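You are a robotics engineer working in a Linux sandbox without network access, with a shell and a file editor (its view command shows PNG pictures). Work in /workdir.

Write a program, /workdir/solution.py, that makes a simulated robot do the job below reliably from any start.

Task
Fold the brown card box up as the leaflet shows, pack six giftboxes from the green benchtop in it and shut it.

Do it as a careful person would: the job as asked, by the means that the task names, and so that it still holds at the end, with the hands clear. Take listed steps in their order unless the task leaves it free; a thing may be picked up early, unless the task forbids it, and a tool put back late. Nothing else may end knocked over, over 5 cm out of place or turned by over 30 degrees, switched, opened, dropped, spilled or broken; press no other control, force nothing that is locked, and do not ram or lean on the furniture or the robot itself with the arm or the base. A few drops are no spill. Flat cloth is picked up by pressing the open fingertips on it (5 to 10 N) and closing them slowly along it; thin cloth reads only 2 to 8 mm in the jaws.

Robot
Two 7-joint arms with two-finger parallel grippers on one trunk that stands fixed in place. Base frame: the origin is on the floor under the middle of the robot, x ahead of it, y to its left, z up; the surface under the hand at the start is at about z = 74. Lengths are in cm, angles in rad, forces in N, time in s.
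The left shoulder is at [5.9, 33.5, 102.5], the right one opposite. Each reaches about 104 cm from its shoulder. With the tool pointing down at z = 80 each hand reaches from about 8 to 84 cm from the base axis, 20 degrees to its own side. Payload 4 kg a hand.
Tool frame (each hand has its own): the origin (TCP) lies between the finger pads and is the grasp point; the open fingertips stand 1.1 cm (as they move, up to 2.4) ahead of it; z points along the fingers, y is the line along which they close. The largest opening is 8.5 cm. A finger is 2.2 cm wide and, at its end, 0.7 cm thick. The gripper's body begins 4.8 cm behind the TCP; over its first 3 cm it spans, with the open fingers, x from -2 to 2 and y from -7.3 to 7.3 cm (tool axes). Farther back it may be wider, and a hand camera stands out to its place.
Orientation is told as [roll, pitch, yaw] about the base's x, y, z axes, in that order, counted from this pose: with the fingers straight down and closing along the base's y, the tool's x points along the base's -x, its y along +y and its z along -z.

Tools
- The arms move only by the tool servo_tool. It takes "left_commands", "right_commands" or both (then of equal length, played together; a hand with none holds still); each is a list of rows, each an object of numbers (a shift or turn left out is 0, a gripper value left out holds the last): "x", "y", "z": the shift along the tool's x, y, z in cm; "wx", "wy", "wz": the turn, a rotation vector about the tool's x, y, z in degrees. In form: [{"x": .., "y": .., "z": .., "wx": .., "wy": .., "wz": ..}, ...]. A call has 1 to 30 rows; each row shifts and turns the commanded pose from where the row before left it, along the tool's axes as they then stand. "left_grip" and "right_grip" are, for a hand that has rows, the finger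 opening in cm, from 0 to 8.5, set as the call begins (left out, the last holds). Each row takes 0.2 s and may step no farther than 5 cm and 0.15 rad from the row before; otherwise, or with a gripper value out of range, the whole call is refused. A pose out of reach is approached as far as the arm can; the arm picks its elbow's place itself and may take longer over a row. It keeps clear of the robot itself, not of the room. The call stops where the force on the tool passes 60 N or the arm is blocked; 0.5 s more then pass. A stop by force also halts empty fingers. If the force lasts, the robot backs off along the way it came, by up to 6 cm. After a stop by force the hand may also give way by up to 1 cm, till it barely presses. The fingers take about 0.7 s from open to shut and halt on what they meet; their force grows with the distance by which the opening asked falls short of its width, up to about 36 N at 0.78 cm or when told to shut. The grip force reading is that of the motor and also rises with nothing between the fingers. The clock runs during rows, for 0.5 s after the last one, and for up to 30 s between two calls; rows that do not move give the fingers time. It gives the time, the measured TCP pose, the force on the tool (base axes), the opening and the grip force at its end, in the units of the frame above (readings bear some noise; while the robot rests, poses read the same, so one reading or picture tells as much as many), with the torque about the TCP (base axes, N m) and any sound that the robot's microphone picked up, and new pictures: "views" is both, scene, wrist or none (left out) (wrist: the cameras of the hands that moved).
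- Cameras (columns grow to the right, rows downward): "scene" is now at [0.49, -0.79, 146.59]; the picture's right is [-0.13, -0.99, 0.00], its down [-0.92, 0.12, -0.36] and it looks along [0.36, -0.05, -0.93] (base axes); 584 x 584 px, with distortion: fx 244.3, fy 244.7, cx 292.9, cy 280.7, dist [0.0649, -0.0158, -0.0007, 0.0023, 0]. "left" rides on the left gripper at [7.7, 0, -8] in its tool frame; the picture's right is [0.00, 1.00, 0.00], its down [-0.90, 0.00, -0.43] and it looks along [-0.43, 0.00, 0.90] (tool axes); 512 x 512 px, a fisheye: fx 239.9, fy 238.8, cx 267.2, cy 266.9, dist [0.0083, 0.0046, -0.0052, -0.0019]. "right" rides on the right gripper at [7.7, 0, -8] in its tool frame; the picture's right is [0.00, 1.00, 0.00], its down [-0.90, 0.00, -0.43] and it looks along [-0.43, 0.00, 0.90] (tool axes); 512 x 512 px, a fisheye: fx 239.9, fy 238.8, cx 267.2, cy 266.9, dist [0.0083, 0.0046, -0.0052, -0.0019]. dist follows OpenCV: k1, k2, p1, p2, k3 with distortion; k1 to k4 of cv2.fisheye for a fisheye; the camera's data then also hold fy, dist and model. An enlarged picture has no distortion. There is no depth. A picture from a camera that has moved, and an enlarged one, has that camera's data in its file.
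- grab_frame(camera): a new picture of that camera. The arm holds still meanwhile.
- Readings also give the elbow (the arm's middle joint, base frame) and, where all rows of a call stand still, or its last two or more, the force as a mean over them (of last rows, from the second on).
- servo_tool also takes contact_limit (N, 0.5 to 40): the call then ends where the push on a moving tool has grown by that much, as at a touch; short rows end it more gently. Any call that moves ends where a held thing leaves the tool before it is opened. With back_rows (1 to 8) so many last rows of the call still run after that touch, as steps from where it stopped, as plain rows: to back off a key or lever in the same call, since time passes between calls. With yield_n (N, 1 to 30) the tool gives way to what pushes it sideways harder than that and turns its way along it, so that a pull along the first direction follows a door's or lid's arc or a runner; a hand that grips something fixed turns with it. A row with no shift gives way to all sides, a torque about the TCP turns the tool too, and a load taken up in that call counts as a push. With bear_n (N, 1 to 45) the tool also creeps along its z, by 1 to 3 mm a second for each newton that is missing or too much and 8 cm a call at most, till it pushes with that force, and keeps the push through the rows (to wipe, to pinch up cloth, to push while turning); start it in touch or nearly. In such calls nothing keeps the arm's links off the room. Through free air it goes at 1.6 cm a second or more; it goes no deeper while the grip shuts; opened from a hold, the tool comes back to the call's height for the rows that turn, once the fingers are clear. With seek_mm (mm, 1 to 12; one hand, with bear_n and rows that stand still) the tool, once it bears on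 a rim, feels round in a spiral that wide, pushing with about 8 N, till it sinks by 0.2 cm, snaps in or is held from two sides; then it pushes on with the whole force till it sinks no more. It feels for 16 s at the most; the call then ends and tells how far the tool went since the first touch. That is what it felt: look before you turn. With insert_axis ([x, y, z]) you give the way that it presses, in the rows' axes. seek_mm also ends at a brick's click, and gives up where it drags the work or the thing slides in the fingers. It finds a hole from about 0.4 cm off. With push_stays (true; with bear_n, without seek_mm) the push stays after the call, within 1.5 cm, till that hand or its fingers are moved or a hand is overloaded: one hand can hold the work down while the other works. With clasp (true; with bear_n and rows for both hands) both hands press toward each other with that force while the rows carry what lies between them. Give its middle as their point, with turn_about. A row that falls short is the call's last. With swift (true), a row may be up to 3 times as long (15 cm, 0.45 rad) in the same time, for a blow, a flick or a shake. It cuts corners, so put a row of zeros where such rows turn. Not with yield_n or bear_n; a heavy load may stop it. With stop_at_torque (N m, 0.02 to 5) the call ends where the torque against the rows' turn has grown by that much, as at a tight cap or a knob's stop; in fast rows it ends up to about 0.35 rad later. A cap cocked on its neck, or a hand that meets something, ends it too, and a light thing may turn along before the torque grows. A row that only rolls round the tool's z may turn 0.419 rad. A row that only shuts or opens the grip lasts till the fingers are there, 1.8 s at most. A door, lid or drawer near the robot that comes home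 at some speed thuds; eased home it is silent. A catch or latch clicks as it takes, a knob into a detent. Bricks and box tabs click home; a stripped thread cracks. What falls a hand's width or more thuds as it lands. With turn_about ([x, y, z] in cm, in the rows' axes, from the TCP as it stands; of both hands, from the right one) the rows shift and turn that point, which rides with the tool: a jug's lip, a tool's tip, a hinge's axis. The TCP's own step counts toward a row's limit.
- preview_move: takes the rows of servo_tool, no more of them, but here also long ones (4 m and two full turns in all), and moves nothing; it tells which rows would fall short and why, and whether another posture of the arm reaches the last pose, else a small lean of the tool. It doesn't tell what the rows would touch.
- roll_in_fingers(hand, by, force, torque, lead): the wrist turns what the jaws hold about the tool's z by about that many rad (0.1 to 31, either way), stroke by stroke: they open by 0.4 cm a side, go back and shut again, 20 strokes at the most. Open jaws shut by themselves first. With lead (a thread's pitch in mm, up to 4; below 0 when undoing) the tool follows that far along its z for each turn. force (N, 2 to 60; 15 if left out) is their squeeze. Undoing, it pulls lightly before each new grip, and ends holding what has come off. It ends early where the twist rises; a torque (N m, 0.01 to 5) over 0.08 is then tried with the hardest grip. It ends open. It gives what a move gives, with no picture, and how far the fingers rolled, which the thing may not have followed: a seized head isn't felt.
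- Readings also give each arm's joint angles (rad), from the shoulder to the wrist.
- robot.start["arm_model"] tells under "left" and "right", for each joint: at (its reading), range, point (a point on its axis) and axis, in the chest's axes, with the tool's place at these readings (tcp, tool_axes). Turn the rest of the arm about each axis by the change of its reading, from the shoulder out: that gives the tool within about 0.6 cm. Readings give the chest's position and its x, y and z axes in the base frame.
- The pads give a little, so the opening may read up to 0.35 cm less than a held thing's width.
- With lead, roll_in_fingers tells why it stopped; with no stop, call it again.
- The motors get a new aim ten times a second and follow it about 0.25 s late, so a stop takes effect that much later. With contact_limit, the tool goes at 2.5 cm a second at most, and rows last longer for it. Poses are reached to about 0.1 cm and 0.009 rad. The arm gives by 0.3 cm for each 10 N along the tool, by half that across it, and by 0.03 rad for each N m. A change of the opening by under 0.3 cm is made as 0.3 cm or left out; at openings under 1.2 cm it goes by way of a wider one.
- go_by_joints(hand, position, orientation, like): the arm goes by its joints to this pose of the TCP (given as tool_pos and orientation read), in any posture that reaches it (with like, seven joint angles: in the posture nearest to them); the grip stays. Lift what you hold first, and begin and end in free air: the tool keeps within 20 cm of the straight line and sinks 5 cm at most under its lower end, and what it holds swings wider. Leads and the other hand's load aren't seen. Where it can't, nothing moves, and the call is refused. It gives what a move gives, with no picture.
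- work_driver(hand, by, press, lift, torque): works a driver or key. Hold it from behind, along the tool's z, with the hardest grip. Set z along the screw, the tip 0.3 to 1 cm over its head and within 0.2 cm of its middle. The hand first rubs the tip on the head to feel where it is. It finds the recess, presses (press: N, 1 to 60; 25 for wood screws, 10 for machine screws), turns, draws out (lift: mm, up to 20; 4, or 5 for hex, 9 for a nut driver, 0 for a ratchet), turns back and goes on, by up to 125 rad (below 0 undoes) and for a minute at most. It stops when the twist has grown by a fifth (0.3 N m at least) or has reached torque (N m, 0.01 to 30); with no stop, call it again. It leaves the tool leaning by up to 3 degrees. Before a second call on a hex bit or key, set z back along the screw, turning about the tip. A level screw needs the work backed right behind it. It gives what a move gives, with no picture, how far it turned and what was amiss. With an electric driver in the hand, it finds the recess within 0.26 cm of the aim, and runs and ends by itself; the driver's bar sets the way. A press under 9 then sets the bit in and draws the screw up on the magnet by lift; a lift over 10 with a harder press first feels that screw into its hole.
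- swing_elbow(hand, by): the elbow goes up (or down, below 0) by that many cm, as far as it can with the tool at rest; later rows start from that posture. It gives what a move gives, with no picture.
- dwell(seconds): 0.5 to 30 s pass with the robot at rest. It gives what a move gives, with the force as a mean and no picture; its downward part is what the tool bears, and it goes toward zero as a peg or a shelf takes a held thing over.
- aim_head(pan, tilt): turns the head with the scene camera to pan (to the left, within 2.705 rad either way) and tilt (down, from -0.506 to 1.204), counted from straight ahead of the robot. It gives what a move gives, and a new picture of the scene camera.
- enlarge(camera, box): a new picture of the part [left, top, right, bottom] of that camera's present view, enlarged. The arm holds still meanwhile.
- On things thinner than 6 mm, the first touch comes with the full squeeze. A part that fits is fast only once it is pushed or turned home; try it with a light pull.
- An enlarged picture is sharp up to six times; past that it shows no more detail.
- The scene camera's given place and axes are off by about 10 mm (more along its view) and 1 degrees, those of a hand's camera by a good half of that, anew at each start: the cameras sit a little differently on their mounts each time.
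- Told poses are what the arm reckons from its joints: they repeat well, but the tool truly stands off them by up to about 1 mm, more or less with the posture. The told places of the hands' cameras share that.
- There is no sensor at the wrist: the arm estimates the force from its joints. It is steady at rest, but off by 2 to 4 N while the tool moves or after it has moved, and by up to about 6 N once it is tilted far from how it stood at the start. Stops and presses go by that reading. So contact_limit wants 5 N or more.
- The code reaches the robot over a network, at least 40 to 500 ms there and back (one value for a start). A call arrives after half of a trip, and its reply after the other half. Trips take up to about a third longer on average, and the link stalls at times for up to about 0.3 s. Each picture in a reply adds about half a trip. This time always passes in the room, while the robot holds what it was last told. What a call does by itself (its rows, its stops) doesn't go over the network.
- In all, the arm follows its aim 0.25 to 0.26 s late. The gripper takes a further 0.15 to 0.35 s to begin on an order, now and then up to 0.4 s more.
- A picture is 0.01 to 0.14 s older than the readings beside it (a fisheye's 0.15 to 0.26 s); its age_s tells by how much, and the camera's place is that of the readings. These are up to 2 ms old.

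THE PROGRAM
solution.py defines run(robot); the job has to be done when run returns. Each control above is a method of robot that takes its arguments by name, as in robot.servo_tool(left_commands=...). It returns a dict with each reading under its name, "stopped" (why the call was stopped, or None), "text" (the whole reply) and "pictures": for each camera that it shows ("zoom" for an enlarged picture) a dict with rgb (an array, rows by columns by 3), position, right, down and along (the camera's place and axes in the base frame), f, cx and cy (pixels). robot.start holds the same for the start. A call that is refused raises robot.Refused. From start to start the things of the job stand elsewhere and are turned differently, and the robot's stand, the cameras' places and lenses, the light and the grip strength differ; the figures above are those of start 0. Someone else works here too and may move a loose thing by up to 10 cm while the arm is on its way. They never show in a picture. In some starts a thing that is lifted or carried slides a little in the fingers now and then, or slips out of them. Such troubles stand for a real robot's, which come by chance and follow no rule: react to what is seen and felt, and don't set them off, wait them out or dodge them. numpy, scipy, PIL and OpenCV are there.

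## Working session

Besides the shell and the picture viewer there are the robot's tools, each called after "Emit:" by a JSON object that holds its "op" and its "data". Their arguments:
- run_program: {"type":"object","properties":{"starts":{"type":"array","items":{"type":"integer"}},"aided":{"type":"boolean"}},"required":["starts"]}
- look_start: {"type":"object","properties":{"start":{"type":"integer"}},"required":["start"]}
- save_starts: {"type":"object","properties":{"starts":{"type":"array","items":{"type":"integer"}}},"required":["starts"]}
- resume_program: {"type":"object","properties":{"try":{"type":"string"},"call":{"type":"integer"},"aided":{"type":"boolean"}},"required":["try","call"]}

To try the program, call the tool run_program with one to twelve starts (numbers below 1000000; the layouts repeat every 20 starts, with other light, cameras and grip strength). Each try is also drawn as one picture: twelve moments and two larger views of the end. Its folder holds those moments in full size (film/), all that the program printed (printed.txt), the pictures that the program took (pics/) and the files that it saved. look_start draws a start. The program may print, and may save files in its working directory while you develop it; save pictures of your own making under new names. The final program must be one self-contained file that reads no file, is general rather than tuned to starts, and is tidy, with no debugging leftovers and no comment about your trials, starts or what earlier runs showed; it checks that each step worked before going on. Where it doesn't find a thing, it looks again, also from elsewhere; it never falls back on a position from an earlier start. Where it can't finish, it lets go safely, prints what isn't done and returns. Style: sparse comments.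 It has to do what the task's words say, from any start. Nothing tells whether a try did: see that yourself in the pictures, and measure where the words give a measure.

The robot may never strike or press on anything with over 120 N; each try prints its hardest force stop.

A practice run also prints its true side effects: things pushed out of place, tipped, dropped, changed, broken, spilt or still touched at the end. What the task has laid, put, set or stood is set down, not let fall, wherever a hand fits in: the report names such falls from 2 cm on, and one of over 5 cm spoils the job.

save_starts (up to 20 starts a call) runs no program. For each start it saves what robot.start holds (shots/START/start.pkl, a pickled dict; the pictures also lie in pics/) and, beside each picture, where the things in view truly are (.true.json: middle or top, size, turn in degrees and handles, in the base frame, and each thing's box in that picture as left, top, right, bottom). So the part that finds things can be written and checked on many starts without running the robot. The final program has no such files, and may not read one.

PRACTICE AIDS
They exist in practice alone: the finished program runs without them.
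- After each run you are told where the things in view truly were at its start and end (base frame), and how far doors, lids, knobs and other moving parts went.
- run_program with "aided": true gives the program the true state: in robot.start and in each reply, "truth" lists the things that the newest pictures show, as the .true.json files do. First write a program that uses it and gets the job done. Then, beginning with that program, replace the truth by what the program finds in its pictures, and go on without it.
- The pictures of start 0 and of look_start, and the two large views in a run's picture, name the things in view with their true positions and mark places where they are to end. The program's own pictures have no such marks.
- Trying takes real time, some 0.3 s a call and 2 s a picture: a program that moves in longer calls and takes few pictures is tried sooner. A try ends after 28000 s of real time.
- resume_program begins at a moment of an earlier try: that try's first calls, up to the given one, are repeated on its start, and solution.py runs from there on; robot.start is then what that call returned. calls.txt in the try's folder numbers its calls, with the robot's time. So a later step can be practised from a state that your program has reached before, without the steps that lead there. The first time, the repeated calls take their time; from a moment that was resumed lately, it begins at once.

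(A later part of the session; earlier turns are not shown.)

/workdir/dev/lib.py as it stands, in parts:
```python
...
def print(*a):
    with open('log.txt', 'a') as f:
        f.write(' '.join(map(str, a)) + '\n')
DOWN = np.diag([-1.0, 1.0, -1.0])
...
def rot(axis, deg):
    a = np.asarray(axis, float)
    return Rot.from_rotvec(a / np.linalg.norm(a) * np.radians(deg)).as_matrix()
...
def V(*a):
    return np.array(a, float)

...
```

```bash
cd /workdir
cat > dev/reach.py <<'E'
import sys; sys.path.insert(0,'/workdir/dev')
import numpy as np, itertools
from lib import rot,cs,V,DOWN,tip_len,X,Y,Z
from builtins import print
LAY=[(42.2,2.9,-1),(38.3,-2.6,16),(44.3,9.2,-3),(51.9,-7.4,-11),(48.1,-3.3,-6),(39.4,-1.3,21),(38.1,7,-21),(43,8.8,10),(49.4,-4.4,6),(55.6,6.5,-4),(35.6,-7.8,10),(49,-8.2,11),(50.3,2.7,-15),(37.5,0,6),(53.5,8,-9),(51,4.5,-20),(38.1,6,-11),(38.5,0,-10),(47.1,-13.1,27),(35.1,-9,-13)]
def margins(sg,p,R):
    S=V(5.9,33.5*sg,102.5); w=p-31*R[:,2]; d=np.linalg.norm(w-S); e=(w-S)/d
    a=np.clip((42.1**2-31.4**2+d*d)/(2*d),-42,42); r=np.sqrt(42.1**2-a*a)
    up=Z-e*e[2]; up/=np.linalg.norm(up); sd=np.cross(e,up)
    bend=min(np.arccos(np.clip((w-(S+a*e+r*(np.cos(f)*up+np.sin(f)*sd)))@R[:,2]/31.4,-1,1)) for f in (-.5,0,.5))
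    return d-24.3,72.5-d,(2.04-bend)*25,min(np.hypot(*w[:2]),np.hypot(*(p-15*R[:,2])[:2])-3)-12
def aim(fwd=0,side=0,yaw=0): return rot(X,-side)@rot(Y,-fwd)@rot(Z,yaw)@DOWN
def M(lay,poses):
    B=rot(Z,lay[2]); o=V(lay[0],lay[1],74)
    m=np.array([margins(sg,o+B@V(*t)-2.4*(B@R)[:,2],B@R) for sg,t,R in poses])
    return m.min(),'nfbm'[np.unravel_index(m.argmin(),m.shape)[1]]
def best(lay,f,opts,want=4):
    r=[(M(lay,f(*o)),o) for o in opts]
    ok=[x for x in r if x[0][0]>=want]
    (m,k),o=ok[0] if ok else max(r,key=lambda x:x[0][0])
    return f'{m:4.1f}{k}{o}'.replace(' ','')
def side(sg): return lambda u,p:[(sg,(u,sg*15.6,.4),aim(p,20*sg)),(sg,(u,sg*13,2.5),aim(p,30*sg)),(sg,(u,sg*15.3,0),aim(p)),(sg,(u,sg*7.3,2),aim(p,20*sg)),(-sg,(u,-sg*4,0),aim(p,-20*sg))]
def ear(sg): return lambda s:[(sg,(su*u,sg*v,.6),aim(0,-sg*max(s,t))) for su in (1,-1) for u,v,t in ((10,12.8,0),(9,8,0),(4,7.5,8))]
def tiltp(su,a,lean,sh,up,deep=1.3):
    piv=V(su*7.15,0,.125); Q=rot(Y,su*a)
    return [(sg,piv+Q@(V(up,sg*10.15,deep)-piv)+V(sh,0,0),Q@aim(su*lean)) for sg in (1,-1)]
def down(lean,sh): return sum([tiltp(-1,a,lean,sh*a/72,0) for a in (0,25,50,72)],[])
def back(lean,sh,up): return sum([tiltp(1,a,lean,sh*min(1,a/50),up) for a in (0,25,50,70,88)],[])
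def front(sg,l0,s): return [(sg,t,aim(l,s*sg,90*sg)) for t,l in (((-16.5,0,2.6),l0),((-12.8,0,4),min(25,l0+8)),((-8.3,0,7),25),((-11.3,0,5),30),((-6.5,0,1),0))]+[(-sg,(4,-3*sg,0),aim(-15,-20*sg))]
def wing(sh): return sum([[(sg,(17.5+sh,sg*14,0),aim()),(sg,(17.5+sh,sg*7,2),aim(0,10*sg)),(-sg,(17.5+sh,-sg*3,0),aim(0,-20*sg))] for sg in (1,-1)],[])
def flap(sg,sh,s): return [(sg,(20+sh,0,12),rot(Y,-t)@aim(0,s*sg,90*sg)) for t in (0,52)]
def shut(sg,sh,f): return [(-sg,(-7.8+sh,-1.5*sg,4),aim(f,-12*sg)),(-sg,(-11.5+sh,-3*sg,11),aim(12,-20*sg)),(sg,(23.5+sh,sg,8.3),aim(0,25*sg)),(sg,(-2+sh,sg,9.5),aim(-5,25*sg)),(sg,(10+sh,-3*sg,3),aim())]
if __name__=='__main__':
  for k,L in enumerate(LAY):
    so=[(0,0),(3,0),(3,-10),(-3,0),(-3,10)]
    print(k,L,'side',best(L,side(1),so),best(L,side(-1),so),'ear',best(L,ear(1),[(0,),(8,),(14,)]),best(L,ear(-1),[(0,),(8,),(14,)]),
      'down',best(L,down,[(l,s) for l in (30,20,40,10,50) for s in (8,4,0,12)]),'front',best(L,front,[(sg,l,s) for l in (25,15,5) for s in (0,-8,8) for sg in (1,-1)]),
      'back',best(L,back,[(l,s,u) for s in (-8,-12,-16,-20) for l in (35,45,25,15) for u in (1,4)]),'wing',best(L,wing,[(-8,),(-12,),(-16,)]),
      'flap',best(L,flap,[(sg,sh,s) for sh in (0,-4,-7) for s in (0,15) for sg in (1,-1)]),'shut',best(L,shut,[(sg,sh,f) for sh in (0,-4,-7) for f in (20,12) for sg in (1,-1)]))
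E
python3 dev/reach.py
```

```text
0 (42.2, 2.9, -1) side 12.6n(0,0) 12.2n(0,0) ear 8.0n(0,) 11.4n(0,) down 4.4n(30,12) front 4.1m(-1,15,-8) back 5.1n(35,-12,4) wing 20.9f(-8,) flap 6.1f(1,0,0) shut 7.2n(1,0,20)
1 (38.3, -2.6, 16) side 9.0n(3,-10) 11.1n(0,0) ear 9.0n(0,) 6.9n(0,) down 6.4n(40,12) front 4.6m(1,25,-8) back 4.1b(25,-16,4) wing 18.2n(-8,) flap 10.2f(1,0,0) shut 5.6m(-1,0,20)
2 (44.3, 9.2, -3) side 15.7n(0,0) 14.9n(0,0) ear 7.3n(0,) 14.1f(0,) down 5.4f(40,12) front 5.5m(-1,25,0) back 5.0n(25,-20,1) wing 16.5f(-8,) flap 6.7f(1,0,0) shut 8.2f(1,0,20)
3 (51.9, -7.4, -11) side 16.9f(0,0) 16.3n(0,0) ear 6.1f(0,) 13.2n(0,) down 4.6f(20,8) front 9.9m(1,25,0) back 5.2f(45,-20,1) wing 7.0f(-8,) flap 5.2f(-1,0,15) shut 5.2f(-1,0,20)
4 (48.1, -3.3, -6) side 19.0n(0,0) 14.9n(0,0) ear 12.3f(0,) 12.2n(0,) down 6.2f(30,8) front 5.7m(1,25,0) back 4.1f(45,-12,1) wing 13.5f(-8,) flap 6.4f(-1,0,15) shut 6.5f(-1,0,20)
5 (39.4, -1.3, 21) side 7.2n(3,-10) 10.4n(0,0) ear 9.1n(0,) 9.4n(0,) down 4.8n(40,8) front 4.4m(1,25,0) back 4.5n(35,-16,4) wing 17.1n(-8,) flap 11.1f(1,0,0) shut 5.4f(-1,0,20)
6 (38.1, 7, -21) side 13.1n(0,0) 7.2n(3,-10) ear 5.8n(0,) 9.2m(0,) down 4.6n(40,12) front 7.2m(-1,25,0) back 4.7b(25,-16,4) wing 18.8n(-8,) flap 9.2f(1,0,0) shut 3.8m(1,0,20)
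7 (43, 8.8, 10) side 8.1n(0,0) 11.5n(0,0) ear 4.8n(0,) 12.8f(0,) down 2.5f(40,8) front 4.1m(1,15,-8) back 2.5n(35,-16,4) wing 14.3f(-8,) flap 9.6f(1,0,0) shut 11.3n(1,0,20)
8 (49.4, -4.4, 6) side 17.1n(0,0) 22.2n(0,0) ear 13.0f(0,) 14.2n(0,) down 5.5n(30,8) front 8.4m(1,25,0) back 5.7f(45,-12,4) wing 15.1f(-8,) flap 5.9f(1,-4,15) shut 4.7n(1,-4,20)
9 (55.6, 6.5, -4) side 17.9f(0,0) 17.7f(0,0) ear 9.8f(0,) 6.2f(0,) down 5.3f(20,8) front 6.2f(1,25,0) back 5.9f(45,-20,1) wing 8.1f(-8,) flap 4.5f(1,-7,15) shut 3.3f(1,-7,20)
10 (35.6, -7.8, 10) side 5.7n(3,0) 9.8n(0,0) ear 8.7m(0,) 4.3n(14,) down 6.2n(50,12) front 5.6m(1,15,-8) back 4.4b(15,-16,4) wing 19.4n(-8,) flap 8.0f(1,0,0) shut 3.3m(-1,0,20)
11 (49, -8.2, 11) side 15.3n(0,0) 23.1n(0,0) ear 12.2f(0,) 13.4n(0,) down 7.3n(30,12) front 11.6m(1,25,0) back 4.2n(45,-12,4) wing 15.2f(-8,) flap 5.1f(-1,-4,0) shut 5.1f(-1,-4,20)
12 (50.3, 2.7, -15) side 20.3f(0,0) 13.3n(0,0) ear 11.1f(0,) 14.7f(0,) down 4.4f(30,8) front 8.8f(-1,25,0) back 5.3n(45,-16,1) wing 11.6f(-8,) flap 5.1f(-1,0,15) shut 6.2f(-1,0,20)
13 (37.5, 0, 6) side 4.6n(0,0) 10.8n(0,0) ear 6.0n(0,) 6.5n(0,) down 4.2n(40,8) front 0.2m(1,15,-8) back 4.2b(25,-12,4) wing 19.3n(-8,) flap 9.9f(1,0,0) shut 3.4n(-1,0,20)
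14 (53.5, 8, -9) side 20.0f(0,0) 19.9f(0,0) ear 11.1f(0,) 8.3f(0,) down 7.3n(20,12) front 8.7f(-1,25,0) back 5.1f(45,-16,1) wing 10.8f(-8,) flap 6.0f(1,-7,15) shut 4.2f(1,-7,20)
15 (51, 4.5, -20) side 17.2f(0,0) 12.2n(0,0) ear 10.0f(0,) 13.6f(0,) down 7.7n(20,12) front 7.5f(-1,25,0) back 4.3b(45,-16,1) wing 10.4f(-8,) flap 5.5f(-1,0,15) shut 5.1f(-1,0,20)
16 (38.1, 6, -11) side 12.9n(0,0) 4.3n(0,0) ear 4.3n(0,) 11.2n(0,) down 5.7n(50,8) front 4.7m(-1,25,-8) back 4.7n(25,-16,4) wing 21.1n(-8,) flap 9.6f(1,0,0) shut 5.8m(1,0,20)
17 (38.5, 0, -10) side 10.9n(0,0) 6.5n(3,0) ear 7.7n(0,) 6.7n(0,) down 4.6n(40,8) front 2.6m(-1,15,-8) back 4.2n(35,-12,4) wing 19.0n(-8,) flap 6.3f(1,0,0) shut 4.6n(1,0,20)
18 (47.1, -13.1, 27) side 10.1n(0,0) 17.4f(0,0) ear 11.7f(0,) 14.0n(0,) down 7.3n(30,12) front 10.3f(1,25,0) back 4.4n(45,-12,4) wing 14.9f(-8,) flap 4.4f(-1,0,0) shut 4.4f(-1,-4,20)
19 (35.1, -9, -13) side 5.8n(3,0) 7.6n(3,-10) ear 11.8n(0,) 4.8n(14,) down 3.5n(50,12) front -2.4m(1,15,-8) back 3.2b(15,-20,4) wing 12.0n(-8,) flap 10.6n(-1,0,0) shut 6.2n(-1,0,20)
```

```bash
cd /workdir; mkdir -p src
cat > src/a_base.py <<'E'
"""Fold a roll-end mailer box, pack six giftboxes in it and shut it.

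Poses are fingertip poses in the box's frame: u toward the lid, v to the left, z up from the bench (cm, degrees).
A hand, and the side of the box next to it, is named by its sign: +1 left, -1 right.
"""
import cv2
import numpy as np
from scipy import ndimage
from scipy.spatial.transform import Rotation

X, Y, Z = np.eye(3)
DOWN = np.diag([-1.0, 1.0, -1.0])
NAME = {1: 'left', -1: 'right'}
BOTH = (1, -1)
ramp = np.interp


class Blocked(Exception):
    """A move was stopped or fell short."""


class GiveUp(Exception):
    """A step could not be done."""


def vec(*a):
    return np.array(a, float)


def cs(deg):
    return np.cos(np.radians(deg)), np.sin(np.radians(deg))


def rot(axis, deg):
    return cv2.Rodrigues(np.asarray(axis, float) * np.radians(deg))[0]


def rotvec(R):
    return Rotation.from_matrix(R).as_rotvec()


def aim(fwd=0, side=0, yaw=0):
    """Tool pointing down, its body leaning toward the robot by fwd and to the left by side."""
    return rot(X, -side) @ rot(Y, -fwd) @ rot(Z, yaw) @ DOWN


def tip_length(opening):
    return np.sqrt(5.75 ** 2 - (opening / 2 - 0.57) ** 2) - 3.3


def stand_off(normal, R):
    """How far the shut fingertips, with the ledge behind them, reach toward a face with this normal."""
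    x, y, z = normal @ R
    return 1.1 * abs(x) + max(0.6 * abs(y), 1.3 * abs(y) + 0.7 * z)


class Arms:
    """Turns fingertip paths in the box's frame into servo rows."""

    def __init__(self, robot):
        self.robot, self.reply = robot, robot.start
        self.command = {h: self.tool(h) for h in BOTH}
        self.grip = {h: float(np.clip(self.width(h), 0, 8.5)) for h in BOTH}
        self.shoulder = {h: vec(*robot.start['chest position']) + robot.start['arm_model'][NAME[h]]['point'][1]
                         for h in BOTH}
        self.origin, self.axes = vec(0, 0, 74), np.eye(3)
        self.heard = ''

    def tool(self, h):
        turn = Rotation.from_euler('xyz', self.reply[NAME[h] + '_orientation']).as_matrix()
        return vec(*self.reply[NAME[h] + '_tool_pos']), turn @ DOWN

    def width(self, h):
        return self.reply[NAME[h] + '_width']

    def force(self, h):
        return vec(*self.reply[NAME[h] + '_force']) @ self.axes

    def to_base(self, tip, R, opening=0):
        R = self.axes @ R
        return self.origin + self.axes @ np.asarray(tip, float) - R[:, 2] * tip_length(opening), R

    def pose(self, h, commanded=False):
        p, R = self.command[h] if commanded else self.tool(h)
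        return (p + R[:, 2] * tip_length(self.grip[h]) - self.origin) @ self.axes, self.axes.T @ R

    def margin(self, h, tip, R):
        """Room, in cm, that a pose leaves to the arm's reach, its wrist's bend and the mast."""
        p, R = self.to_base(tip, R)
        wrist = p - 31 * R[:, 2] - self.shoulder[h]
        far = np.linalg.norm(wrist)
        out = wrist / far
        up = Z - out * out[2]
        up /= np.linalg.norm(up)
        along = np.clip((42.1 ** 2 - 31.4 ** 2 + far ** 2) / (2 * far), -42, 42)
        elbows = [along * out + np.sqrt(42.1 ** 2 - along ** 2) * rot(out, a) @ up for a in (-28, 0, 28)]
        bend = min(np.arccos(np.clip((wrist - e) @ R[:, 2] / 31.4, -1, 1)) for e in elbows)
        mast = min(np.hypot(*(p - 31 * R[:, 2])[:2]), np.hypot(*(p - 15 * R[:, 2])[:2]) - 3)
        return min(far - 24.3, 72.5 - far, (2.04 - bend) * 25, mast - 10)

    def choose(self, options, paths):
        """The first option whose paths leave enough room, else the one that leaves most."""
        rooms = []
        for option in options:
            rooms.append(min(self.margin(h, *pose) for h, path in paths(*option).items() for pose in path))
            if rooms[-1] > 4:
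                break
        return options[int(np.argmax(rooms))]

    def rows(self, h, path, step):
        poses, (p, R) = [], self.command[h]
        for tip, turn in path:
            q, Q = self.to_base(tip, turn, self.grip[h])
            w = rotvec(R.T @ Q)
            n = int(np.ceil(max(np.linalg.norm(q - p) / step, np.linalg.norm(w) / 0.14, 0.5)))
            poses += [(p + (q - p) * k / n, R @ rot(w, np.degrees(k / n))) for k in range(1, n + 1)]
            p, R = q, Q
        return poses

    def play(self, paths, grip=None, step=4.0, **limits):
        if grip is not None:
            self.grip.update({h: float(grip) for h in paths})
        poses = {h: self.rows(h, path, step) for h, path in paths.items()}
        count = max(map(len, poses.values()))
        for first in range(0, count, 30):
            call = dict(limits)
            for h in poses:
                rows = call[NAME[h] + '_commands'] = []
                for k in range(first, min(first + 30, count)):
                    (p, R), (q, Q) = self.command[h], poses[h][min(k, len(poses[h]) - 1)]
                    change = np.r_[(q - p) @ R, np.degrees(rotvec(R.T @ Q))]
                    rows.append(dict(zip(('x', 'y', 'z', 'wx', 'wy', 'wz'), change.tolist())))
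                    self.command[h] = q, Q
                if grip is not None and first == 0:
                    call[NAME[h] + '_grip'] = float(grip)
            self.reply = self.robot.servo_tool(**call)
            self.heard += str(self.reply.get('heard', ''))
            self.check(poses)

    def check(self, hands):
        def short(h):
            give = 0.8 + 0.1 * np.linalg.norm(self.force(h))
            return np.linalg.norm(self.command[h][0] - self.tool(h)[0]) > give

        if self.reply['stopped'] or any(map(short, hands)):
            self.command.update({h: self.tool(h) for h in hands})
            raise Blocked(self.reply['stopped'] or 'a hand fell short')

    def move(self, h, path, grip=None, step=4.0, **limits):
        self.play({h: path}, grip, step, **limits)

    def wait(self, seconds):
        self.reply = self.robot.dwell(seconds=seconds)

    def lifted(self, h, z):
        tip, R = self.pose(h, True)
        return vec(tip[0], tip[1], max(z, tip[2])), R

    def press(self, h, spot, R, newtons, sideways=0.04):
        """Set the shut fingertips on a spot and press, without dragging it."""
        tip = vec(*spot) + Z * stand_off(Z, R)
        self.move(h, [(tip + 4 * Z, R)] + [(tip + 0.7 * Z, R)] * 2, grip=0, step=2.5)
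        zero = self.force(h)
        tip = tip - 0.55 * Z
        for last in (False, False, True):
            self.move(h, [(tip, R)] * 2, step=0.3)
            felt = self.force(h) - zero
            if not last:
                gain = sideways * np.clip(newtons / max(felt[2], 5), 1, 2.5)
                tip = tip + vec(gain * felt[0], gain * felt[1], -0.036 * (newtons - felt[2]))
        if felt[2] < 0.5 * newtons:
            raise Blocked('found nothing to press on')
        return self.pose(h)[0][2] - stand_off(Z, R)
E
cat > src/c_job.py <<'E'


SLOTS = [(2.6, 5.7), (2.6, -5.7), (-2.3, 5.7), (-2.3, -5.7), (2.6, 0), (-2.3, 0)]
BACK_CREASE = vec(BASE_U, 0, HALF)


class Job:
    def __init__(self, robot):
        self.arms = Arms(robot)
        self.eyes = Eyes(robot)
        self.box = self.eyes.box
        self.holder = None
        self.headroom = 10

    # Looking and holding

    def set_frame(self):
        self.arms.origin = vec(self.box['x'], self.box['y'], self.box['z'])
        self.arms.axes = rot(Z, self.box['yaw'])

    def perch(self, h, u=10):
        options = [(u - du, fwd) for du in (0, 4, 8) for fwd in (0, 10)]
        def path(u, fwd):
            return {h: [(vec(u, 15 * h, self.headroom + 2), aim(fwd, 12 * h))]}
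        return path(*self.arms.choose(options, path))[h][0]

    def park(self, *hands, u=10):
        self.arms.play({h: [self.arms.lifted(h, self.headroom), self.perch(h, u)] for h in hands})
        if self.holder in hands:
            self.holder = None

    def look(self, *free, u=10, **expected):
        hands = [h for h in BOTH if h != self.holder]
        self.park(*hands, u=u)
        self.eyes.track(hands, free)
        self.set_frame()

    def hold(self, h, u, v, fwd=0, newtons=34):
        R = aim(fwd, 20 * h)
        self.arms.move(h, [self.arms.lifted(h, self.headroom), ((u, v, self.headroom), R)], grip=0)
        self.holder = h
        return self.arms.press(h, (u, v, CARD), R, newtons)

    def clearance(self, u, v):
        """Room between the giftboxes and a finger that works from the blank's edge at (u, v) outward."""
        spots = [vec(u + du, v + np.sign(v) * dv) for du in (-1.2, 0, 1.2) for dv in (0, 1.2, 2.4, 3.6)]
        return min((gift_distance(g, spots) for g in self.gifts()), default=9)

    def gifts(self):
        return [(*((vec(x, y, 0) - self.arms.origin) @ self.arms.axes)[:2], yaw - self.box['yaw'])
                for x, y, yaw in self.eyes.gifts]

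    # Sides and wings

    def panel_paths(self, h, u, hinge, length, fwd):
        """Fingertip poses that lift a flat panel by its edge, and that bend it over."""
        root, out = vec(u, hinge * h, 0), Y * h
        lift = Z * 1.1 * abs(cs(fwd)[1])

        def flat(gap, z, lean=0):
            return root + out * (length + gap) + Z * z + lift, aim(fwd, lean * h)

        def under(a, r, lean, push=0.0, dz=0.0):
            (c, s), R = cs(a), aim(fwd, lean * h)
            v, z = r * c + HALF * s - 0.06 * push * c, HALF + r * s - HALF * c - 0.03 * push * s + dz
            return root + out * v + Z * z + lift + R[:, 1] * 0.6 * h, R

        def over(a):
            (c, s), R = cs(a), aim(fwd, ramp(a, [90, 150], [30, 10]) * h)
            normal = out * s - Z * c
            return root + Z * HALF + (length - 0.6) * (out * c + Z * s) + normal * (HALF + stand_off(normal, R) - 0.3), R

        return flat, under, over

    def fold_panel(self, h, u, hinge, length, fwd, now, top):
        arms = self.arms
        flat, under, over = self.panel_paths(h, u, hinge, length, fwd)
        if now < 12:
            # Coming down over the card and sliding out moves any giftbox that lies too close.
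            arms.move(h, [flat(-1.2, self.headroom), flat(-1.2, 2.5)], grip=0)
            arms.move(h, [flat(-1.2, 0.75), flat(2.3, 0.75), flat(1.2, 0.75)], step=0.8)
            arms.move(h, [flat(1.05, -0.1), flat(-0.35, -0.1)], step=0.4)
            arms.move(h, [under(a, length, ramp(a, [8, 30], [0, 20]), 15, ramp(a, [0, 20, 60], [-0.1, -0.15, -0.3]))
                          for a in np.linspace(2, 56, 26)])
            arms.move(h, [under(42, length + 0.1, 20), flat(1.55, 1.6, 20), flat(1.35, 0.38, 20)], step=0.7)
        else:
            arms.move(h, [flat(1.55, self.headroom, 20), flat(1.55, 2.5, 20), flat(1.35, 0.38, 20)], grip=0, step=2)
        arms.move(h, [flat(0.25, 0.38, 20)] + [
            under(a, length - 0.6, ramp(a, [20, 45], [20, 30]), dz=ramp(a, [20, 60], [-0.45, -0.3]))
            for a in range(24, 61, 4)], step=0.4)
        arms.move(h, [over(a) for a in np.linspace(70, top, 18)])
        arms.wait(8)
        tip, R = over(75)
        arms.move(h, [over(a) for a in np.linspace(top, 75, 12)] + [(tip + 1.5 * h * Y, R)])

    def raise_panel(self, h, name, places, hinge, length, top, least):
        def paths(u, fwd):
            flat, under, over = self.panel_paths(h, u, hinge, length, fwd)
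            return {h: [flat(2.3, 0), flat(1.5, 0, 20), under(45, length, 30), over(top)],
                    -h: [((u, -3.5 * h, 0), aim(fwd, -20 * h))]}

        places = sorted(places, key=lambda u: -min(self.clearance(u, (hinge + length) * h), 0.5))
        u, fwd = self.arms.choose([(u, fwd) for fwd in (0, -10, 10) for u in places], paths)
        if self.holder == h:
            self.park(h)
        self.hold(-h, u, -3.5 * h, fwd)
        self.look()
        self.fold_panel(h, u, hinge, length, fwd, self.box[name], top)
        self.box[name] = 90
        self.look(name)

    def raise_side(self, h):
        self.raise_panel(h, NAME[h] + ' side', (0, 1.5, -1.5, 3, -3, 4.5, -4.5), BASE_V, 3.9, 145, 82)

    def raise_wing(self, h):
        self.raise_panel(h, NAME[h] + ' lid wing', (17.5, 19, 16, 20.5), WING_V, 3.0, 155, 88)

    # Ears

    def fold_ear(self, h, end, top=160):
        def sweep(a, inward, z=0.65):
            c, s = cs(a)
            along, normal = vec(end * c, -h * s, 0), vec(end * s, h * c, 0)
            tip = vec(end * EAR_U, 10.2 * h, z) + 3.2 * along + (HALF + 1.1 * abs(s) + 1.3 * abs(c)) * normal
            return tip, aim(0, -h * max(inward, ramp(a, [90, 140], [0, 8])))

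        arms = self.arms
        inward, = arms.choose([(0,), (8,), (14,)], lambda lean: {h: [sweep(a, lean) for a in (-22, 30, 90)]})
        arms.move(h, [arms.lifted(h, 6.5), sweep(-22, inward, 6.5), sweep(-22, inward)], grip=0, step=2.5)
        arms.move(h, [sweep(a, inward) for a in np.linspace(-22, top, 22)[1:]])
        arms.wait(5)
        arms.move(h, [sweep(a, inward) for a in np.linspace(top, 65, 12)[1:]] + [sweep(65, inward, 6.5)], step=1.5)

    def fold_ears(self, h):
        if self.holder != -h:
            self.park(h)
            self.hold(-h, 0, -3.5 * h)
            self.look()
        for end, name in ((1, ' back ear'), (-1, ' front ear')):
            self.fold_ear(h, end)
            self.box[NAME[h] + name] = 90
        self.look(NAME[h] + ' side', NAME[h] + ' back ear', NAME[h] + ' front ear')

    # Tilting the box by its sides, so that the bench bends a crease

    def tilt_poses(self, end, angles, lean, shifts, place=0.0, back=0.0):
        pivot, R = vec(end * BASE_U, 0, HALF), aim(end * lean)
        grasp = vec(place, 0, 1.3 if lean < 42 else 1.9) - back * R[:, 2] - pivot
        return {h: [(pivot + rot(Y, end * a) @ grasp + vec(shift, h * BASE_V, -ramp(a, [0, 15], [0, 0.2])),
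                     rot(Y, end * a) @ R) for a, shift in zip(angles, np.broadcast_to(shifts, len(angles)))]
                for h in BOTH}

    def take_sides(self, end, angle, lean, place=0.0):
        above, near, on = (self.tilt_poses(end, [angle], lean, 0, place, back) for back in (8, 0.3, 0))
        self.arms.play({h: above[h] + near[h] for h in BOTH}, grip=3.6, step=2)
        self.arms.play({h: on[h] * 4 for h in BOTH}, grip=0)
        if not all(0.12 < self.arms.width(h) < 0.7 for h in BOTH):
            raise Blocked('missed the sides')

    def leave_sides(self, end, angle, lean, shift, place=0.0):
        above, near = (self.tilt_poses(end, [angle], lean, shift, place, back) for back in (8, 0.3))
        self.arms.play({h: near[h] * 3 for h in BOTH}, grip=3)
        self.arms.play(above, step=2)
        self.box['x'], self.box['y'] = (self.arms.origin + self.arms.axes[:, 0] * shift)[:2]
        self.set_frame()

    def lift_front(self, top=72):
        def paths(lean, shift, count=5):
            angles = np.linspace(0, top, count)
            return self.tilt_poses(-1, angles, lean, shift * (angles / top) ** 1.5)

        lean, shift = self.arms.choose([(a, s) for a in (30, 20, 40, 10, 50) for s in (8, 4, 12, 0)], paths)
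        self.take_sides(-1, 0, lean)
        self.arms.play(paths(lean, shift, 20))
        self.arms.wait(8)
        self.arms.play({h: path[::-1] for h, path in paths(lean, shift, 20).items()})
        self.leave_sides(-1, 0, lean, 0)
        self.box['front wall'] = 36
        self.look('front wall', u=6)

    # The double front wall

    def front_paths(self, h, limit, side):
        """Poses that crease the wall top and that roll the inner wall in; the wrist stays behind u = limit."""
        def turn(u, lean):
            lean = min(lean, np.degrees(np.arcsin(np.clip((u - limit) / 33.4, 0, 1))))
            return aim(lean, side * h, 90 * h), lean

        def shut(u, z):
            R, lean = turn(u, 25)
            return vec(u - ramp(u, [-14, -9], [0.04, 0]) * (25 - lean), 0, z), R

        def bend(a):
            c, s = cs(a)
            along, normal = vec(s, 0, c), vec(-c, 0, s)
            spot = (vec(-BASE_U, 0, RIM) + 3.2 * along if a <= 90 else
                    vec(-6.5, 0, RIM) + ramp(a, [90, 135], [2.55, 3.3]) * along)
            R, _ = turn(spot[0] - 1, ramp(a, [60, 130], [25, 10]))
            return spot + normal * (HALF + stand_off(normal, R) - ramp(a, [0, 25], [0, 0.35])), R

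        def far_pad(u, z, lean, opening=4.2):
            R, lean = turn(u - opening / 2, lean)
            return vec(u, 0, z) - opening / 2 * vec(cs(lean)[0], 0, cs(lean)[1]), R

        return shut, bend, far_pad

    def lock_front(self):
        def paths(h, limit, side):
            shut, bend, far_pad = self.front_paths(h, limit, side)
            return {h: [shut(-16.5, 2.6), shut(-16.5, 9), shut(-8.3, 6.9), far_pad(-10, 9, 30), far_pad(-5, 5, 30)],
                    -h: [((4, -3 * h, 0), aim(-15, -20 * h))]}

        arms = self.arms
        h, limit, side = arms.choose(
            [(h, limit, side) for limit in (-31, -27, -24, -21) for side in (0, -8, 8) for h in BOTH], paths)
        shut, bend, far_pad = self.front_paths(h, limit, side)
        self.hold(-h, 4, -3 * h, -15, 36)
        self.look('front wall', u=2)

        arms.move(h, [((-8, 10 * h, 13), shut(-16.5, 9)[1]), shut(-16.5, 11), shut(-16.5, 2.6)], grip=0)
        arms.move(h, [shut(u, z) for u, z in ((-14.3, 2.8), (-12.8, 4), (-11.2, 5.2), (-9.7, 6.2), (-8.3, 6.9))], step=0.5)
        arms.move(h, [bend(a) for a in np.r_[6:61:6, 63:133:3]])
        arms.wait(8)
        arms.move(h, [bend(a) for a in np.linspace(132, 60, 11)[1:]] + [shut(-7, 8), shut(-10.5, 9)], step=0.8)

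        arms.move(h, [far_pad(-10, 9, 30), far_pad(-9.5, 6, 30)], grip=4.2, step=1.5)
        arms.move(h, [far_pad(u, z, 30) for u, z in ((-7, 5.8), (-5, 5.2), (-3.6, 4.4))], step=0.4)
        arms.move(h, [far_pad(-3.3, 3.2, 15)], step=0.3)
        arms.move(h, [far_pad(-4, 2.3, 0, 3.3)], grip=3.3, step=0.3)
        # The tabs only scrape over the base if the inner wall is pinched at its foot.
        arms.move(h, [far_pad(-4.7, 1.5, 0, 2.7), far_pad(-4.7, 0.65, 0, 2.7)], grip=2.7, step=0.3)
        R = aim(0, side * h, 90 * h)
        for opening, z in ((1.9, 0.65), (1.3, 0.7), (0, 0.8)):
            arms.move(h, [((-7.3 + max(opening, 0.9) / 2, 0, z), R)] * 4, grip=opening, step=0.3)
        pinched = arms.width(h)
        arms.move(h, [((-6.7, 0, 0.8), R)] * 3, grip=1.3)
        arms.move(h, [((-6.7, 0, 0.9), R)] * 3 + [((-6.8, 0, 7), R)], grip=2.5, step=1)

        arms.heard = ''
        arms.move(h, [((-6.5, 0, 6), R)] * 3 + [((-6.5, 0, 4.8), R)], grip=0)
        arms.move(h, [((-6.5, 0, 2.8), R)] * 3, step=0.15)
        arms.move(h, [((-6.5, 0, 8), R)], step=0.5)
        self.box.update({'front wall': 90, 'wall top': 90, 'inner wall': 90, 'left side': 90, 'right side': 90})
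        self.park(*BOTH)
        self.look('front wall', u=6)

    # Back wall, lid wings and flap

    def raise_back(self, top=88, stay=47):
        def paths(lean, shift, place, count=6):
            angles = np.linspace(0, top, count)
            return self.tilt_poses(1, angles, lean, shift * np.minimum(angles / 50, 1), place)

        # The further the hands end up leaning, the further they must keep from whatever stands behind the blank.
        options = [(lean, shift, place) for shift in (-8, -12, -16, -19) for lean in (35, 45, 25, 15)
                   for place in (1, 3) if shift + 33.4 * cs(top - lean)[1] < 20]
        lean, shift, place = self.arms.choose(options, paths)
        self.take_sides(1, 0, lean, place)
        self.arms.play(paths(lean, shift, place, 20))
        self.arms.wait(8)
        self.arms.play(self.tilt_poses(1, np.linspace(top, stay, 12), lean, shift, place))
        self.leave_sides(1, stay, lean, shift, place)
        self.box.update({'tilt': 43, 'back wall': 43})
        self.headroom = 14
        self.look('tilt', u=16)

    def lower_tray(self):
        arms, angle = self.arms, self.box['tilt']
        home = (self.home - arms.origin) @ arms.axes[:, 0]

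        def later(shift, h):
            return {k: [(tip + X * shift, R) for tip, R in path] for k, path in self.shut_reach(h).items()}

        shift, _ = arms.choose([(home + s, h) for s in (0, -2, -4, -5.5, -7) for h in BOTH], later)

        def paths(lean, place, count=4):
            angles = np.linspace(angle, 0, count)
            return self.tilt_poses(1, angles, lean, shift * np.minimum(1.2 - 1.2 * angles / angle, 1), place)

        lean, place = arms.choose([(lean, place) for lean in (25, 35, 15, 5) for place in (1, 3)], paths)
        self.take_sides(1, angle, lean, place)
        arms.play(paths(lean, place, 16))
        self.leave_sides(1, 0, lean, shift, place)
        self.box['tilt'] = 0
        self.headroom = 15
        self.look('back wall', u=12)

    def flap_crease(self, back, lid=0.0):
        return BACK_CREASE + sum(n * vec(cs(a)[0], 0, cs(a)[1]) for n, a in ((WALL, back), (LID, back + lid)))

    def fold_flap(self, bend=100):
        """Pinching the sloping flap with an upright hand bends it; a twist bends it further."""
        arms, slope = self.arms, self.box['back wall'] + self.box['lid']
        crease, twist = self.flap_crease(self.box['back wall'], self.box['lid']), bend + slope - 90

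        def on(h, side, lean, gap):
            R = rot(Y, -lean) @ aim(0, side * h, 90 * h)
            return crease + rot(Y, -lean) @ Z * (gap + 1.1 * cs(side)[1]), R

        h, side = arms.choose([(h, side) for side in (0, 10, 18) for h in BOTH],
                              lambda h, side: {h: [on(h, side, 0, 5), on(h, side, twist, 0)]})
        arms.move(-h, [((8, -22 * h, 17), aim(0, -15 * h))])
        tip, R = on(h, side, 0, 5)
        arms.move(h, [(tip + vec(-5, 8 * h, 2), R), (tip, R), on(h, side, 0, -0.1)], grip=6, step=2)
        for opening, gap in ((3, 0.1), (1.5, 0.4), (0, 0.6)):
            arms.move(h, [on(h, side, 0, gap)] * 3, grip=opening)
        arms.move(h, [on(h, side, a, 0.6) for a in np.r_[np.linspace(0, twist, 12), np.linspace(twist, 8, 10)]])
        arms.move(h, [on(h, side, 8, 0.6)] * 3 + [on(h, side, 8, 6)], grip=3)
        self.box['lid flap'] = 52
        self.look('back wall', 'lid flap', u=12)

    # Packing

    def plan_grasp(self, gift, others, slot):
        u, v, yaw = gift

        def paths(h, turn, pitch):
            held = aim(pitch)
            return {h: [((u, v, z), rot(Z, turn) @ held) for z in (0.6, 7)] + [((*slot, z), held) for z in (0.8, 7)]}

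        def room(turn):
            spots = [(vec(u, v, 0) + rot(Z, turn) @ vec(a, b, 0))[:2] for a in (-1.1, 0, 1.1) for b in (-3.9, -3, 3, 3.9)]
            wall = min(max(abs(p[0]) - BASE_U, abs(p[1]) - BASE_V) for p in spots) - HALF
            return min([gift_distance(g, spots) for g in others] + [abs(wall), 0.6])

        h = 1 if v > 0 else -1
        turns = [t for t in (yaw + 45) % 90 - 45 + vec(0, 90, -90) if -70 < (t + self.box['yaw']) * h and abs(t) < 120]
        turns.sort(key=lambda t: (-room(t), abs(t)))
        good = [t for t in turns if room(t) > room(turns[0]) - 0.3]
        return self.arms.choose([(h, t, pitch) for pitch in (0, -12, 12, -22, 22) for t in good], paths)

    def pack_one(self, gift, others, slot):
        arms = self.arms
        h, turn, pitch = self.plan_grasp(gift, others, slot)
        held = aim(pitch)
        R, z = rot(Z, turn) @ held, 0.35 + 1.1 * abs(cs(pitch)[1])
        u, v, _ = gift
        arms.move(h, [((u, v, self.headroom), R), ((u, v, 5), R)], grip=GIFT + 1.1)
        self.eyes.find_gifts([h])
        arms.move(h, [((u, v, 2.3), R)])
        arms.move(h, [((u, v, z), R)], step=0.5, contact_limit=10)
        arms.move(h, [((u, v, z), R)] * 4, grip=GIFT - 0.3)
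        carry = z + RIM + 0.6
        arms.move(h, [((u, v, carry), R)], step=1.2)
        arms.move(h, [((*slot, carry), held)], step=2.5)
        self.eyes.find_gifts([h])
        arms.move(h, [((*slot, z + CARD + 0.05), held)], step=0.6, contact_limit=10)
        arms.move(h, [((*slot, z + CARD + 0.1), held)] * 3 + [((*slot, 7), held)], grip=GIFT + 0.6, step=1.5)
        self.park(h, u=6)

    def pack(self):
        for slot in SLOTS:
            self.look(u=6)
            self.eyes.find_gifts(BOTH)
            gifts = self.gifts()
            loose = [g for g in gifts if abs(g[1]) > BASE_V or abs(g[0]) > BASE_U]
            gift = min(loose, key=lambda g: np.hypot(g[0] - slot[0], g[1] - 2 * slot[1]))
            self.pack_one(gift, [g for g in gifts if g is not gift], slot)

    # Shutting

    def shut_reach(self, h, fwd=20):
        return {h: [(vec(23.5, h, 8.3), aim(0, 25 * h)), (vec(20, 0, 12), aim(0, 18 * h)), (vec(10, -3 * h, 3), DOWN)],
                -h: [(vec(-7.8, -1.5 * h, 4), aim(fwd, -12 * h)), (vec(-11, -3 * h, 11), aim(12, -20 * h))]}

    def shut(self):
        arms = self.arms
        h, fwd = arms.choose([(h, fwd) for fwd in (20, 12) for h in BOTH], self.shut_reach)
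        holding, tucking = aim(fwd, -12 * h), aim(12, -20 * h)
        slope, flap = self.box['back wall'] + self.box['lid'], self.box['lid flap']

        def behind(a):
            R = aim(ramp(a, [60, 100], [0, -5]), 25 * h)
            if a < 90:
                return self.flap_crease(a) + vec(1.1 + HALF, h, -1.8), R
            c, s = cs(a)
            return self.flap_crease(90, a - 90) - 1.8 * vec(c, 0, s) + HALF * vec(s, 0, -c) + vec(1.1, h, 0), R

        def on_flap(rise, bend, gap=0.0):
            c, s = cs(rise - bend)
            spot = self.flap_crease(90, 90 - rise) + 1.9 * vec(-c, 0, s) + (HALF + gap) * vec(s, 0, c)
            return spot + tucking[:, 0] * 1.1 - 3 * h * Y

        # One hand holds the tray by its front wall while the other swings the lid over.
        arms.move(-h, [((-7.7, -1.5 * h, 10), holding), ((-7.7, -1.5 * h, 4.8), holding)], grip=0)
        arms.move(-h, [((-7.9, -1.5 * h, 3.1), holding)] * 2, step=0.2)
        tip, R = behind(slope)
        arms.move(h, [(tip + vec(1.6, 5 * h, 10), R), (tip + vec(1.6, 0, 6), R), (tip + vec(1.6, 0, -0.3), R)], grip=0)
        arms.move(h, [behind(a) for a in np.linspace(slope, 152, 32)], step=1.2)

        # The first takes the lid over by its flap, and the other backs the box up.
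        arms.move(-h, [((-7.9, -1.5 * h, 5), holding), ((-10.8, -3 * h, 6), tucking), ((-11, -3 * h, 11), tucking),
                       (on_flap(28, flap, 1.4), tucking)], step=2)
        arms.move(-h, [(on_flap(28, flap), tucking), (on_flap(25, flap + 4), tucking)], step=0.3)
        tip, R = behind(152)
        arms.move(h, [(tip + vec(1, 0, 3), R), ((10.5, h, 14), R)])
        arms.move(h, [((10.5, -3 * h, 10), DOWN), ((10, -3 * h, 3), DOWN), ((8.6, -3 * h, 3), DOWN)], grip=8.5, step=1.5)

        # Only the flap's spring against the inner wall keeps the lid down.
        give = vec(0, 0, 0)
        for rise, bend in ((22, 66), (20, 77), (18, 87), (17, 95), (16.5, 101), (16, 102), (13, 102), (10.5, 100)):
            tip = on_flap(rise, bend) + give
            arms.move(-h, [(tip, tucking)] * 2, step=0.3)
            give = tip - arms.pose(-h)[0] + X * (arms.pose(h)[0][0] - BASE_U - HALF - 1.1)
        tip = arms.pose(-h)[0]
        arms.move(-h, [(tip + vec(-0.4, 0, 0.1), tucking), (tip + vec(-2, 0, 0.3), tucking)], step=0.15)
        arms.move(-h, [((-9, -2 * h, 10), tucking), ((-4, -2 * h, 10), tucking), ((-4, -2 * h, 7), tucking)], step=1.5)
        arms.move(-h, [((-4, -2 * h, 4.35), tucking)] * 3, step=0.3)
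        arms.move(-h, [((-4, -2 * h, 9), tucking)], step=1.5)
        arms.move(h, [((11, -3 * h, 3.5), DOWN), ((11, -3 * h, 11), DOWN)], step=1.5)
        self.box.update({'back wall': 88, 'lid': 92, 'lid flap': 88})
        self.headroom = 11
        self.park(-h, u=4)
        self.look('lid', u=4)

    def survey(self):
        self.eyes.find_blank()
        self.set_frame()
        arms = self.arms
        for left, right in (((8, 14, 16, 0, 12, 0), (8, -14, 16, 0, -12, 0)),
                            ((2, 13, 13, 0, 5, 70), (2, -13, 13, 0, -5, -70)),
                            ((10, 14, 13, 12, 25, -35), (10, -14, 13, 12, -25, 35))):
            arms.play({h: [(p[:3], aim(*p[3:]))] for h, p in zip(BOTH, (left, right))}, grip=0)
            self.eyes.add_views(BOTH)
        self.eyes.calibrate()
        self.set_frame()
        self.home = arms.origin

    def steps(self):
        return [self.survey, lambda: self.raise_side(1), lambda: self.raise_side(-1), lambda: self.fold_ears(-1),
                lambda: self.fold_ears(1), lambda: (self.park(*BOTH), self.look(), self.lift_front()), self.lock_front,
                self.raise_back, lambda: self.raise_wing(1), lambda: self.raise_wing(-1),
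                lambda: (self.park(*BOTH, u=16), self.look('tilt', u=16), self.lower_tray()), self.fold_flap, self.pack,
                lambda: (self.look('back wall', 'lid flap'), self.shut())]


def run(robot):
    for step in Job(robot).steps():
        step()
E
cat > src/b_eyes.py <<'E'


CARD, HALF = 0.25, 0.125
BASE_U, BASE_V, EAR_U, WING_V = 7.15, 10.15, 6.85, 9.7
WALL, RIM, LID = 3.91, 4.075, 13.28
GIFT = 4.2
HINGES = ['left side', 'right side', 'left front ear', 'right front ear', 'left back ear', 'right back ear', 'front wall',
          'wall top', 'inner wall', 'back wall', 'lid', 'lid flap', 'left lid wing', 'right lid wing']


def gift_distance(gift, spots):
    local = np.abs((np.asarray(spots) - gift[:2]) @ rot(Z, gift[2])[:2, :2]) - GIFT / 2
    return (np.linalg.norm(np.maximum(local, 0), axis=1) + np.minimum(local.max(1), 0)).min()


class Eyes:
    def __init__(self, robot):
        self.robot = robot
        self.box = dict.fromkeys(['x', 'y', 'yaw', 'tilt'] + HINGES, 0.0)
        self.box['z'] = 74.0
        self.gifts = []
E
cat > src/dbg.py <<'E'


# ---- development hooks ----
import pickle, sys, traceback, builtins
def log(*a):
    with open('log.txt', 'a') as f:
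        f.write(' '.join(map(str, a)) + '\n')
def fmt(a, n=2):
    return '(' + ' '.join(f'{x:.{n}f}' for x in a) + ')'
class Spy:
    def __init__(s, robot):
        s.__dict__.update(robot=robot, n=0, start=robot.start, Refused=robot.Refused, last=robot.start)
    def __getattr__(s, name):
        def call(**kw):
            s.n += 1
            s.last = getattr(s.robot, name)(**kw)
            return s.last
        return call
TRUE = {}
def read_truth(r):
    seen = {}
    for t in r.get('truth', []):
        if t['name'] == 'brown card box':
            a = t['tilt']; yaw = t['yaw'] + 90; k = BASE_U * (1 - cs(a)[0])
            seen.update(x=t['centre'][0] - k * cs(yaw)[0], y=t['centre'][1] - k * cs(yaw)[1], yaw=yaw, tilt=a)
        elif 'now' in t:
            seen[t['name'][15:]] = t['now']
    TRUE.update(seen)
    return seen
def show(seen):
    o = ''
    for tag, names in (('S', HINGES[0:2]), ('EF', HINGES[2:4]), ('EB', HINGES[4:6]), ('F', HINGES[6:9]), ('B', HINGES[9:12]), ('W', HINGES[12:])):
        if any(abs(seen.get(n, 0)) > 0.5 for n in names):
            o += tag + ':' + '/'.join(f'{seen[n]:.0f}' if n in seen else '?' for n in names) + ' '
    return o
def shots(e, hands, tag):
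    seen, gifts, pics = {}, [], {}
    for h in hands:
        r = e.robot.grab_frame(camera=NAME[h]); seen.update(read_truth(r)); pics[h] = r['pictures'][NAME[h]]
        gifts += [t for t in r.get('truth', []) if t['name'] == 'giftbox']
    tools = {h: JOB.arms.tool(h) for h in BOTH}
    pickle.dump(dict(pics=pics, seen=seen, true=dict(TRUE), gifts=gifts, box=dict(e.box), tools=tools, grip=dict(JOB.arms.grip), tag=tag), open(f'v{e.robot.n:03d}.pkl', 'wb'))
    return seen, gifts
def t_track(e, hands, free):
    seen, gifts = shots(e, hands, free)
    d = vec(seen['x'] - e.box['x'], seen['y'] - e.box['y'], 0) @ rot(Z, e.box['yaw']) if 'x' in seen else vec(0, 0, 0)
    dy = seen.get('yaw', e.box['yaw']) - e.box['yaw']
    log(f"[{e.robot.n}] look", f"moved {fmt(d[:2], 1)} {dy:.0f}" if np.abs(d).max() > 0.25 or abs(dy) > 1 else '', f"tilt {seen['tilt']}" if seen.get('tilt') else '', show(seen))
    e.box.update(seen)
    t_gifts(e, gifts)
def t_gifts(e, gifts):
    new = {tuple(t['centre'][:2]): t['yaw'] for t in gifts}
    old = [g for g in e.gifts if all(np.hypot(g[0] - x, g[1] - y) > 2 for x, y in new)]
    e.gifts = [(*p, a) for p, a in new.items()] + (old if len(new) + len(old) <= 6 else [])
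def t_find_gifts(e, hands):
    seen, gifts = shots(e, hands, 'gifts'); t_gifts(e, gifts)
def t_find_blank(e):
    e.box.update(read_truth(e.robot.start)); t_gifts(e, [t for t in e.robot.start['truth'] if t['name'] == 'giftbox'])
def t_views(e, hands):
    seen, gifts = shots(e, hands, 'survey'); e.box.update(seen)
Eyes.track, Eyes.find_gifts, Eyes.find_blank, Eyes.add_views, Eyes.calibrate = t_track, t_find_gifts, t_find_blank, t_views, lambda e: None
_choose, _play = Arms.choose, Arms.play
def d_choose(s, options, paths):
    o = _choose(s, options, paths)
    m = min(s.margin(h, *p) for h, path in paths(*o).items() for p in path)
    who = sys._getframe(1).f_code.co_name
    if who != 'perch' and (o is not options[0] or m < 4): log(f'   {who} {fmt(o, 1)} room {m:.1f}')
    return o
def d_play(s, paths, grip=None, step=4.0, **kw):
    f = sys._getframe(1)
    while f.f_code.co_name in ('move', 'press'): f = f.f_back
    try:
        _play(s, paths, grip, step, **kw)
    finally:
        with open('moves.txt', 'a') as o:
            o.write(f'[{s.robot.n}] {f.f_code.co_name}:{f.f_lineno} ' + ' | '.join(f"{NAME[h][0]} {fmt(s.pose(h)[0])} d{fmt(s.pose(h, True)[0] - s.pose(h)[0], 1)} F{fmt(s.force(h), 0)} w{s.width(h):.2f}" for h in paths) + ' ' + str(s.reply.get('heard', '')) + '\n')
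        extra = [l for l in s.reply['text'].split('\n') if not l.startswith(('left', 'right', 'chest', 'head', 't:'))]
        if extra: log(f'   [{s.robot.n}] {f.f_code.co_name}:', ' '.join(extra)[:260])
Arms.choose, Arms.play = d_choose, d_play
def run(robot):
    global JOB
    JOB = Job(Spy(robot))
    try:
        steps = JOB.steps()
        for i in STEPS or range(len(steps)):
            log(f'-- step {i} at call {JOB.arms.robot.n}')
            steps[i]()
    except Exception:
        log(traceback.format_exc()[-700:])
        JOB.arms.robot.grab_frame(camera='scene')
STEPS = None
E
cat > src/mk.sh <<'E'
#!/bin/bash
cd /workdir/src; cat a_base.py b_eyes.py c_job.py "$@" > ../solution.py; python3 -m py_compile ../solution.py
E
chmod +x src/mk.sh; src/mk.sh dbg.py; grep -h foot_top_z -A2 shots/*/pics/000_scene.true.json | head -0; python3 - <<'E'
import json,glob
print({tuple(t['foot_top_z']) for f in glob.glob('/workdir/shots/*/pics/000_scene.true.json') for d in [json.load(open(f))] for t in (d if isinstance(d,list) else d['things']) if t['name'] in('brown card box','giftbox')},{tuple(t['size']) for f in glob.glob('/workdir/shots/*/pics/000_scene.true.json') for d in [json.load(open(f))] for t in (d if isinstance(d,list) else d['things']) if t['name'] in('brown card box','giftbox')})
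E
```

```text
{(74.0, 75.6), (74.0, 74.3)} {(20.3, 14.3, 0.3), (4.2, 4.2, 1.6)}
```

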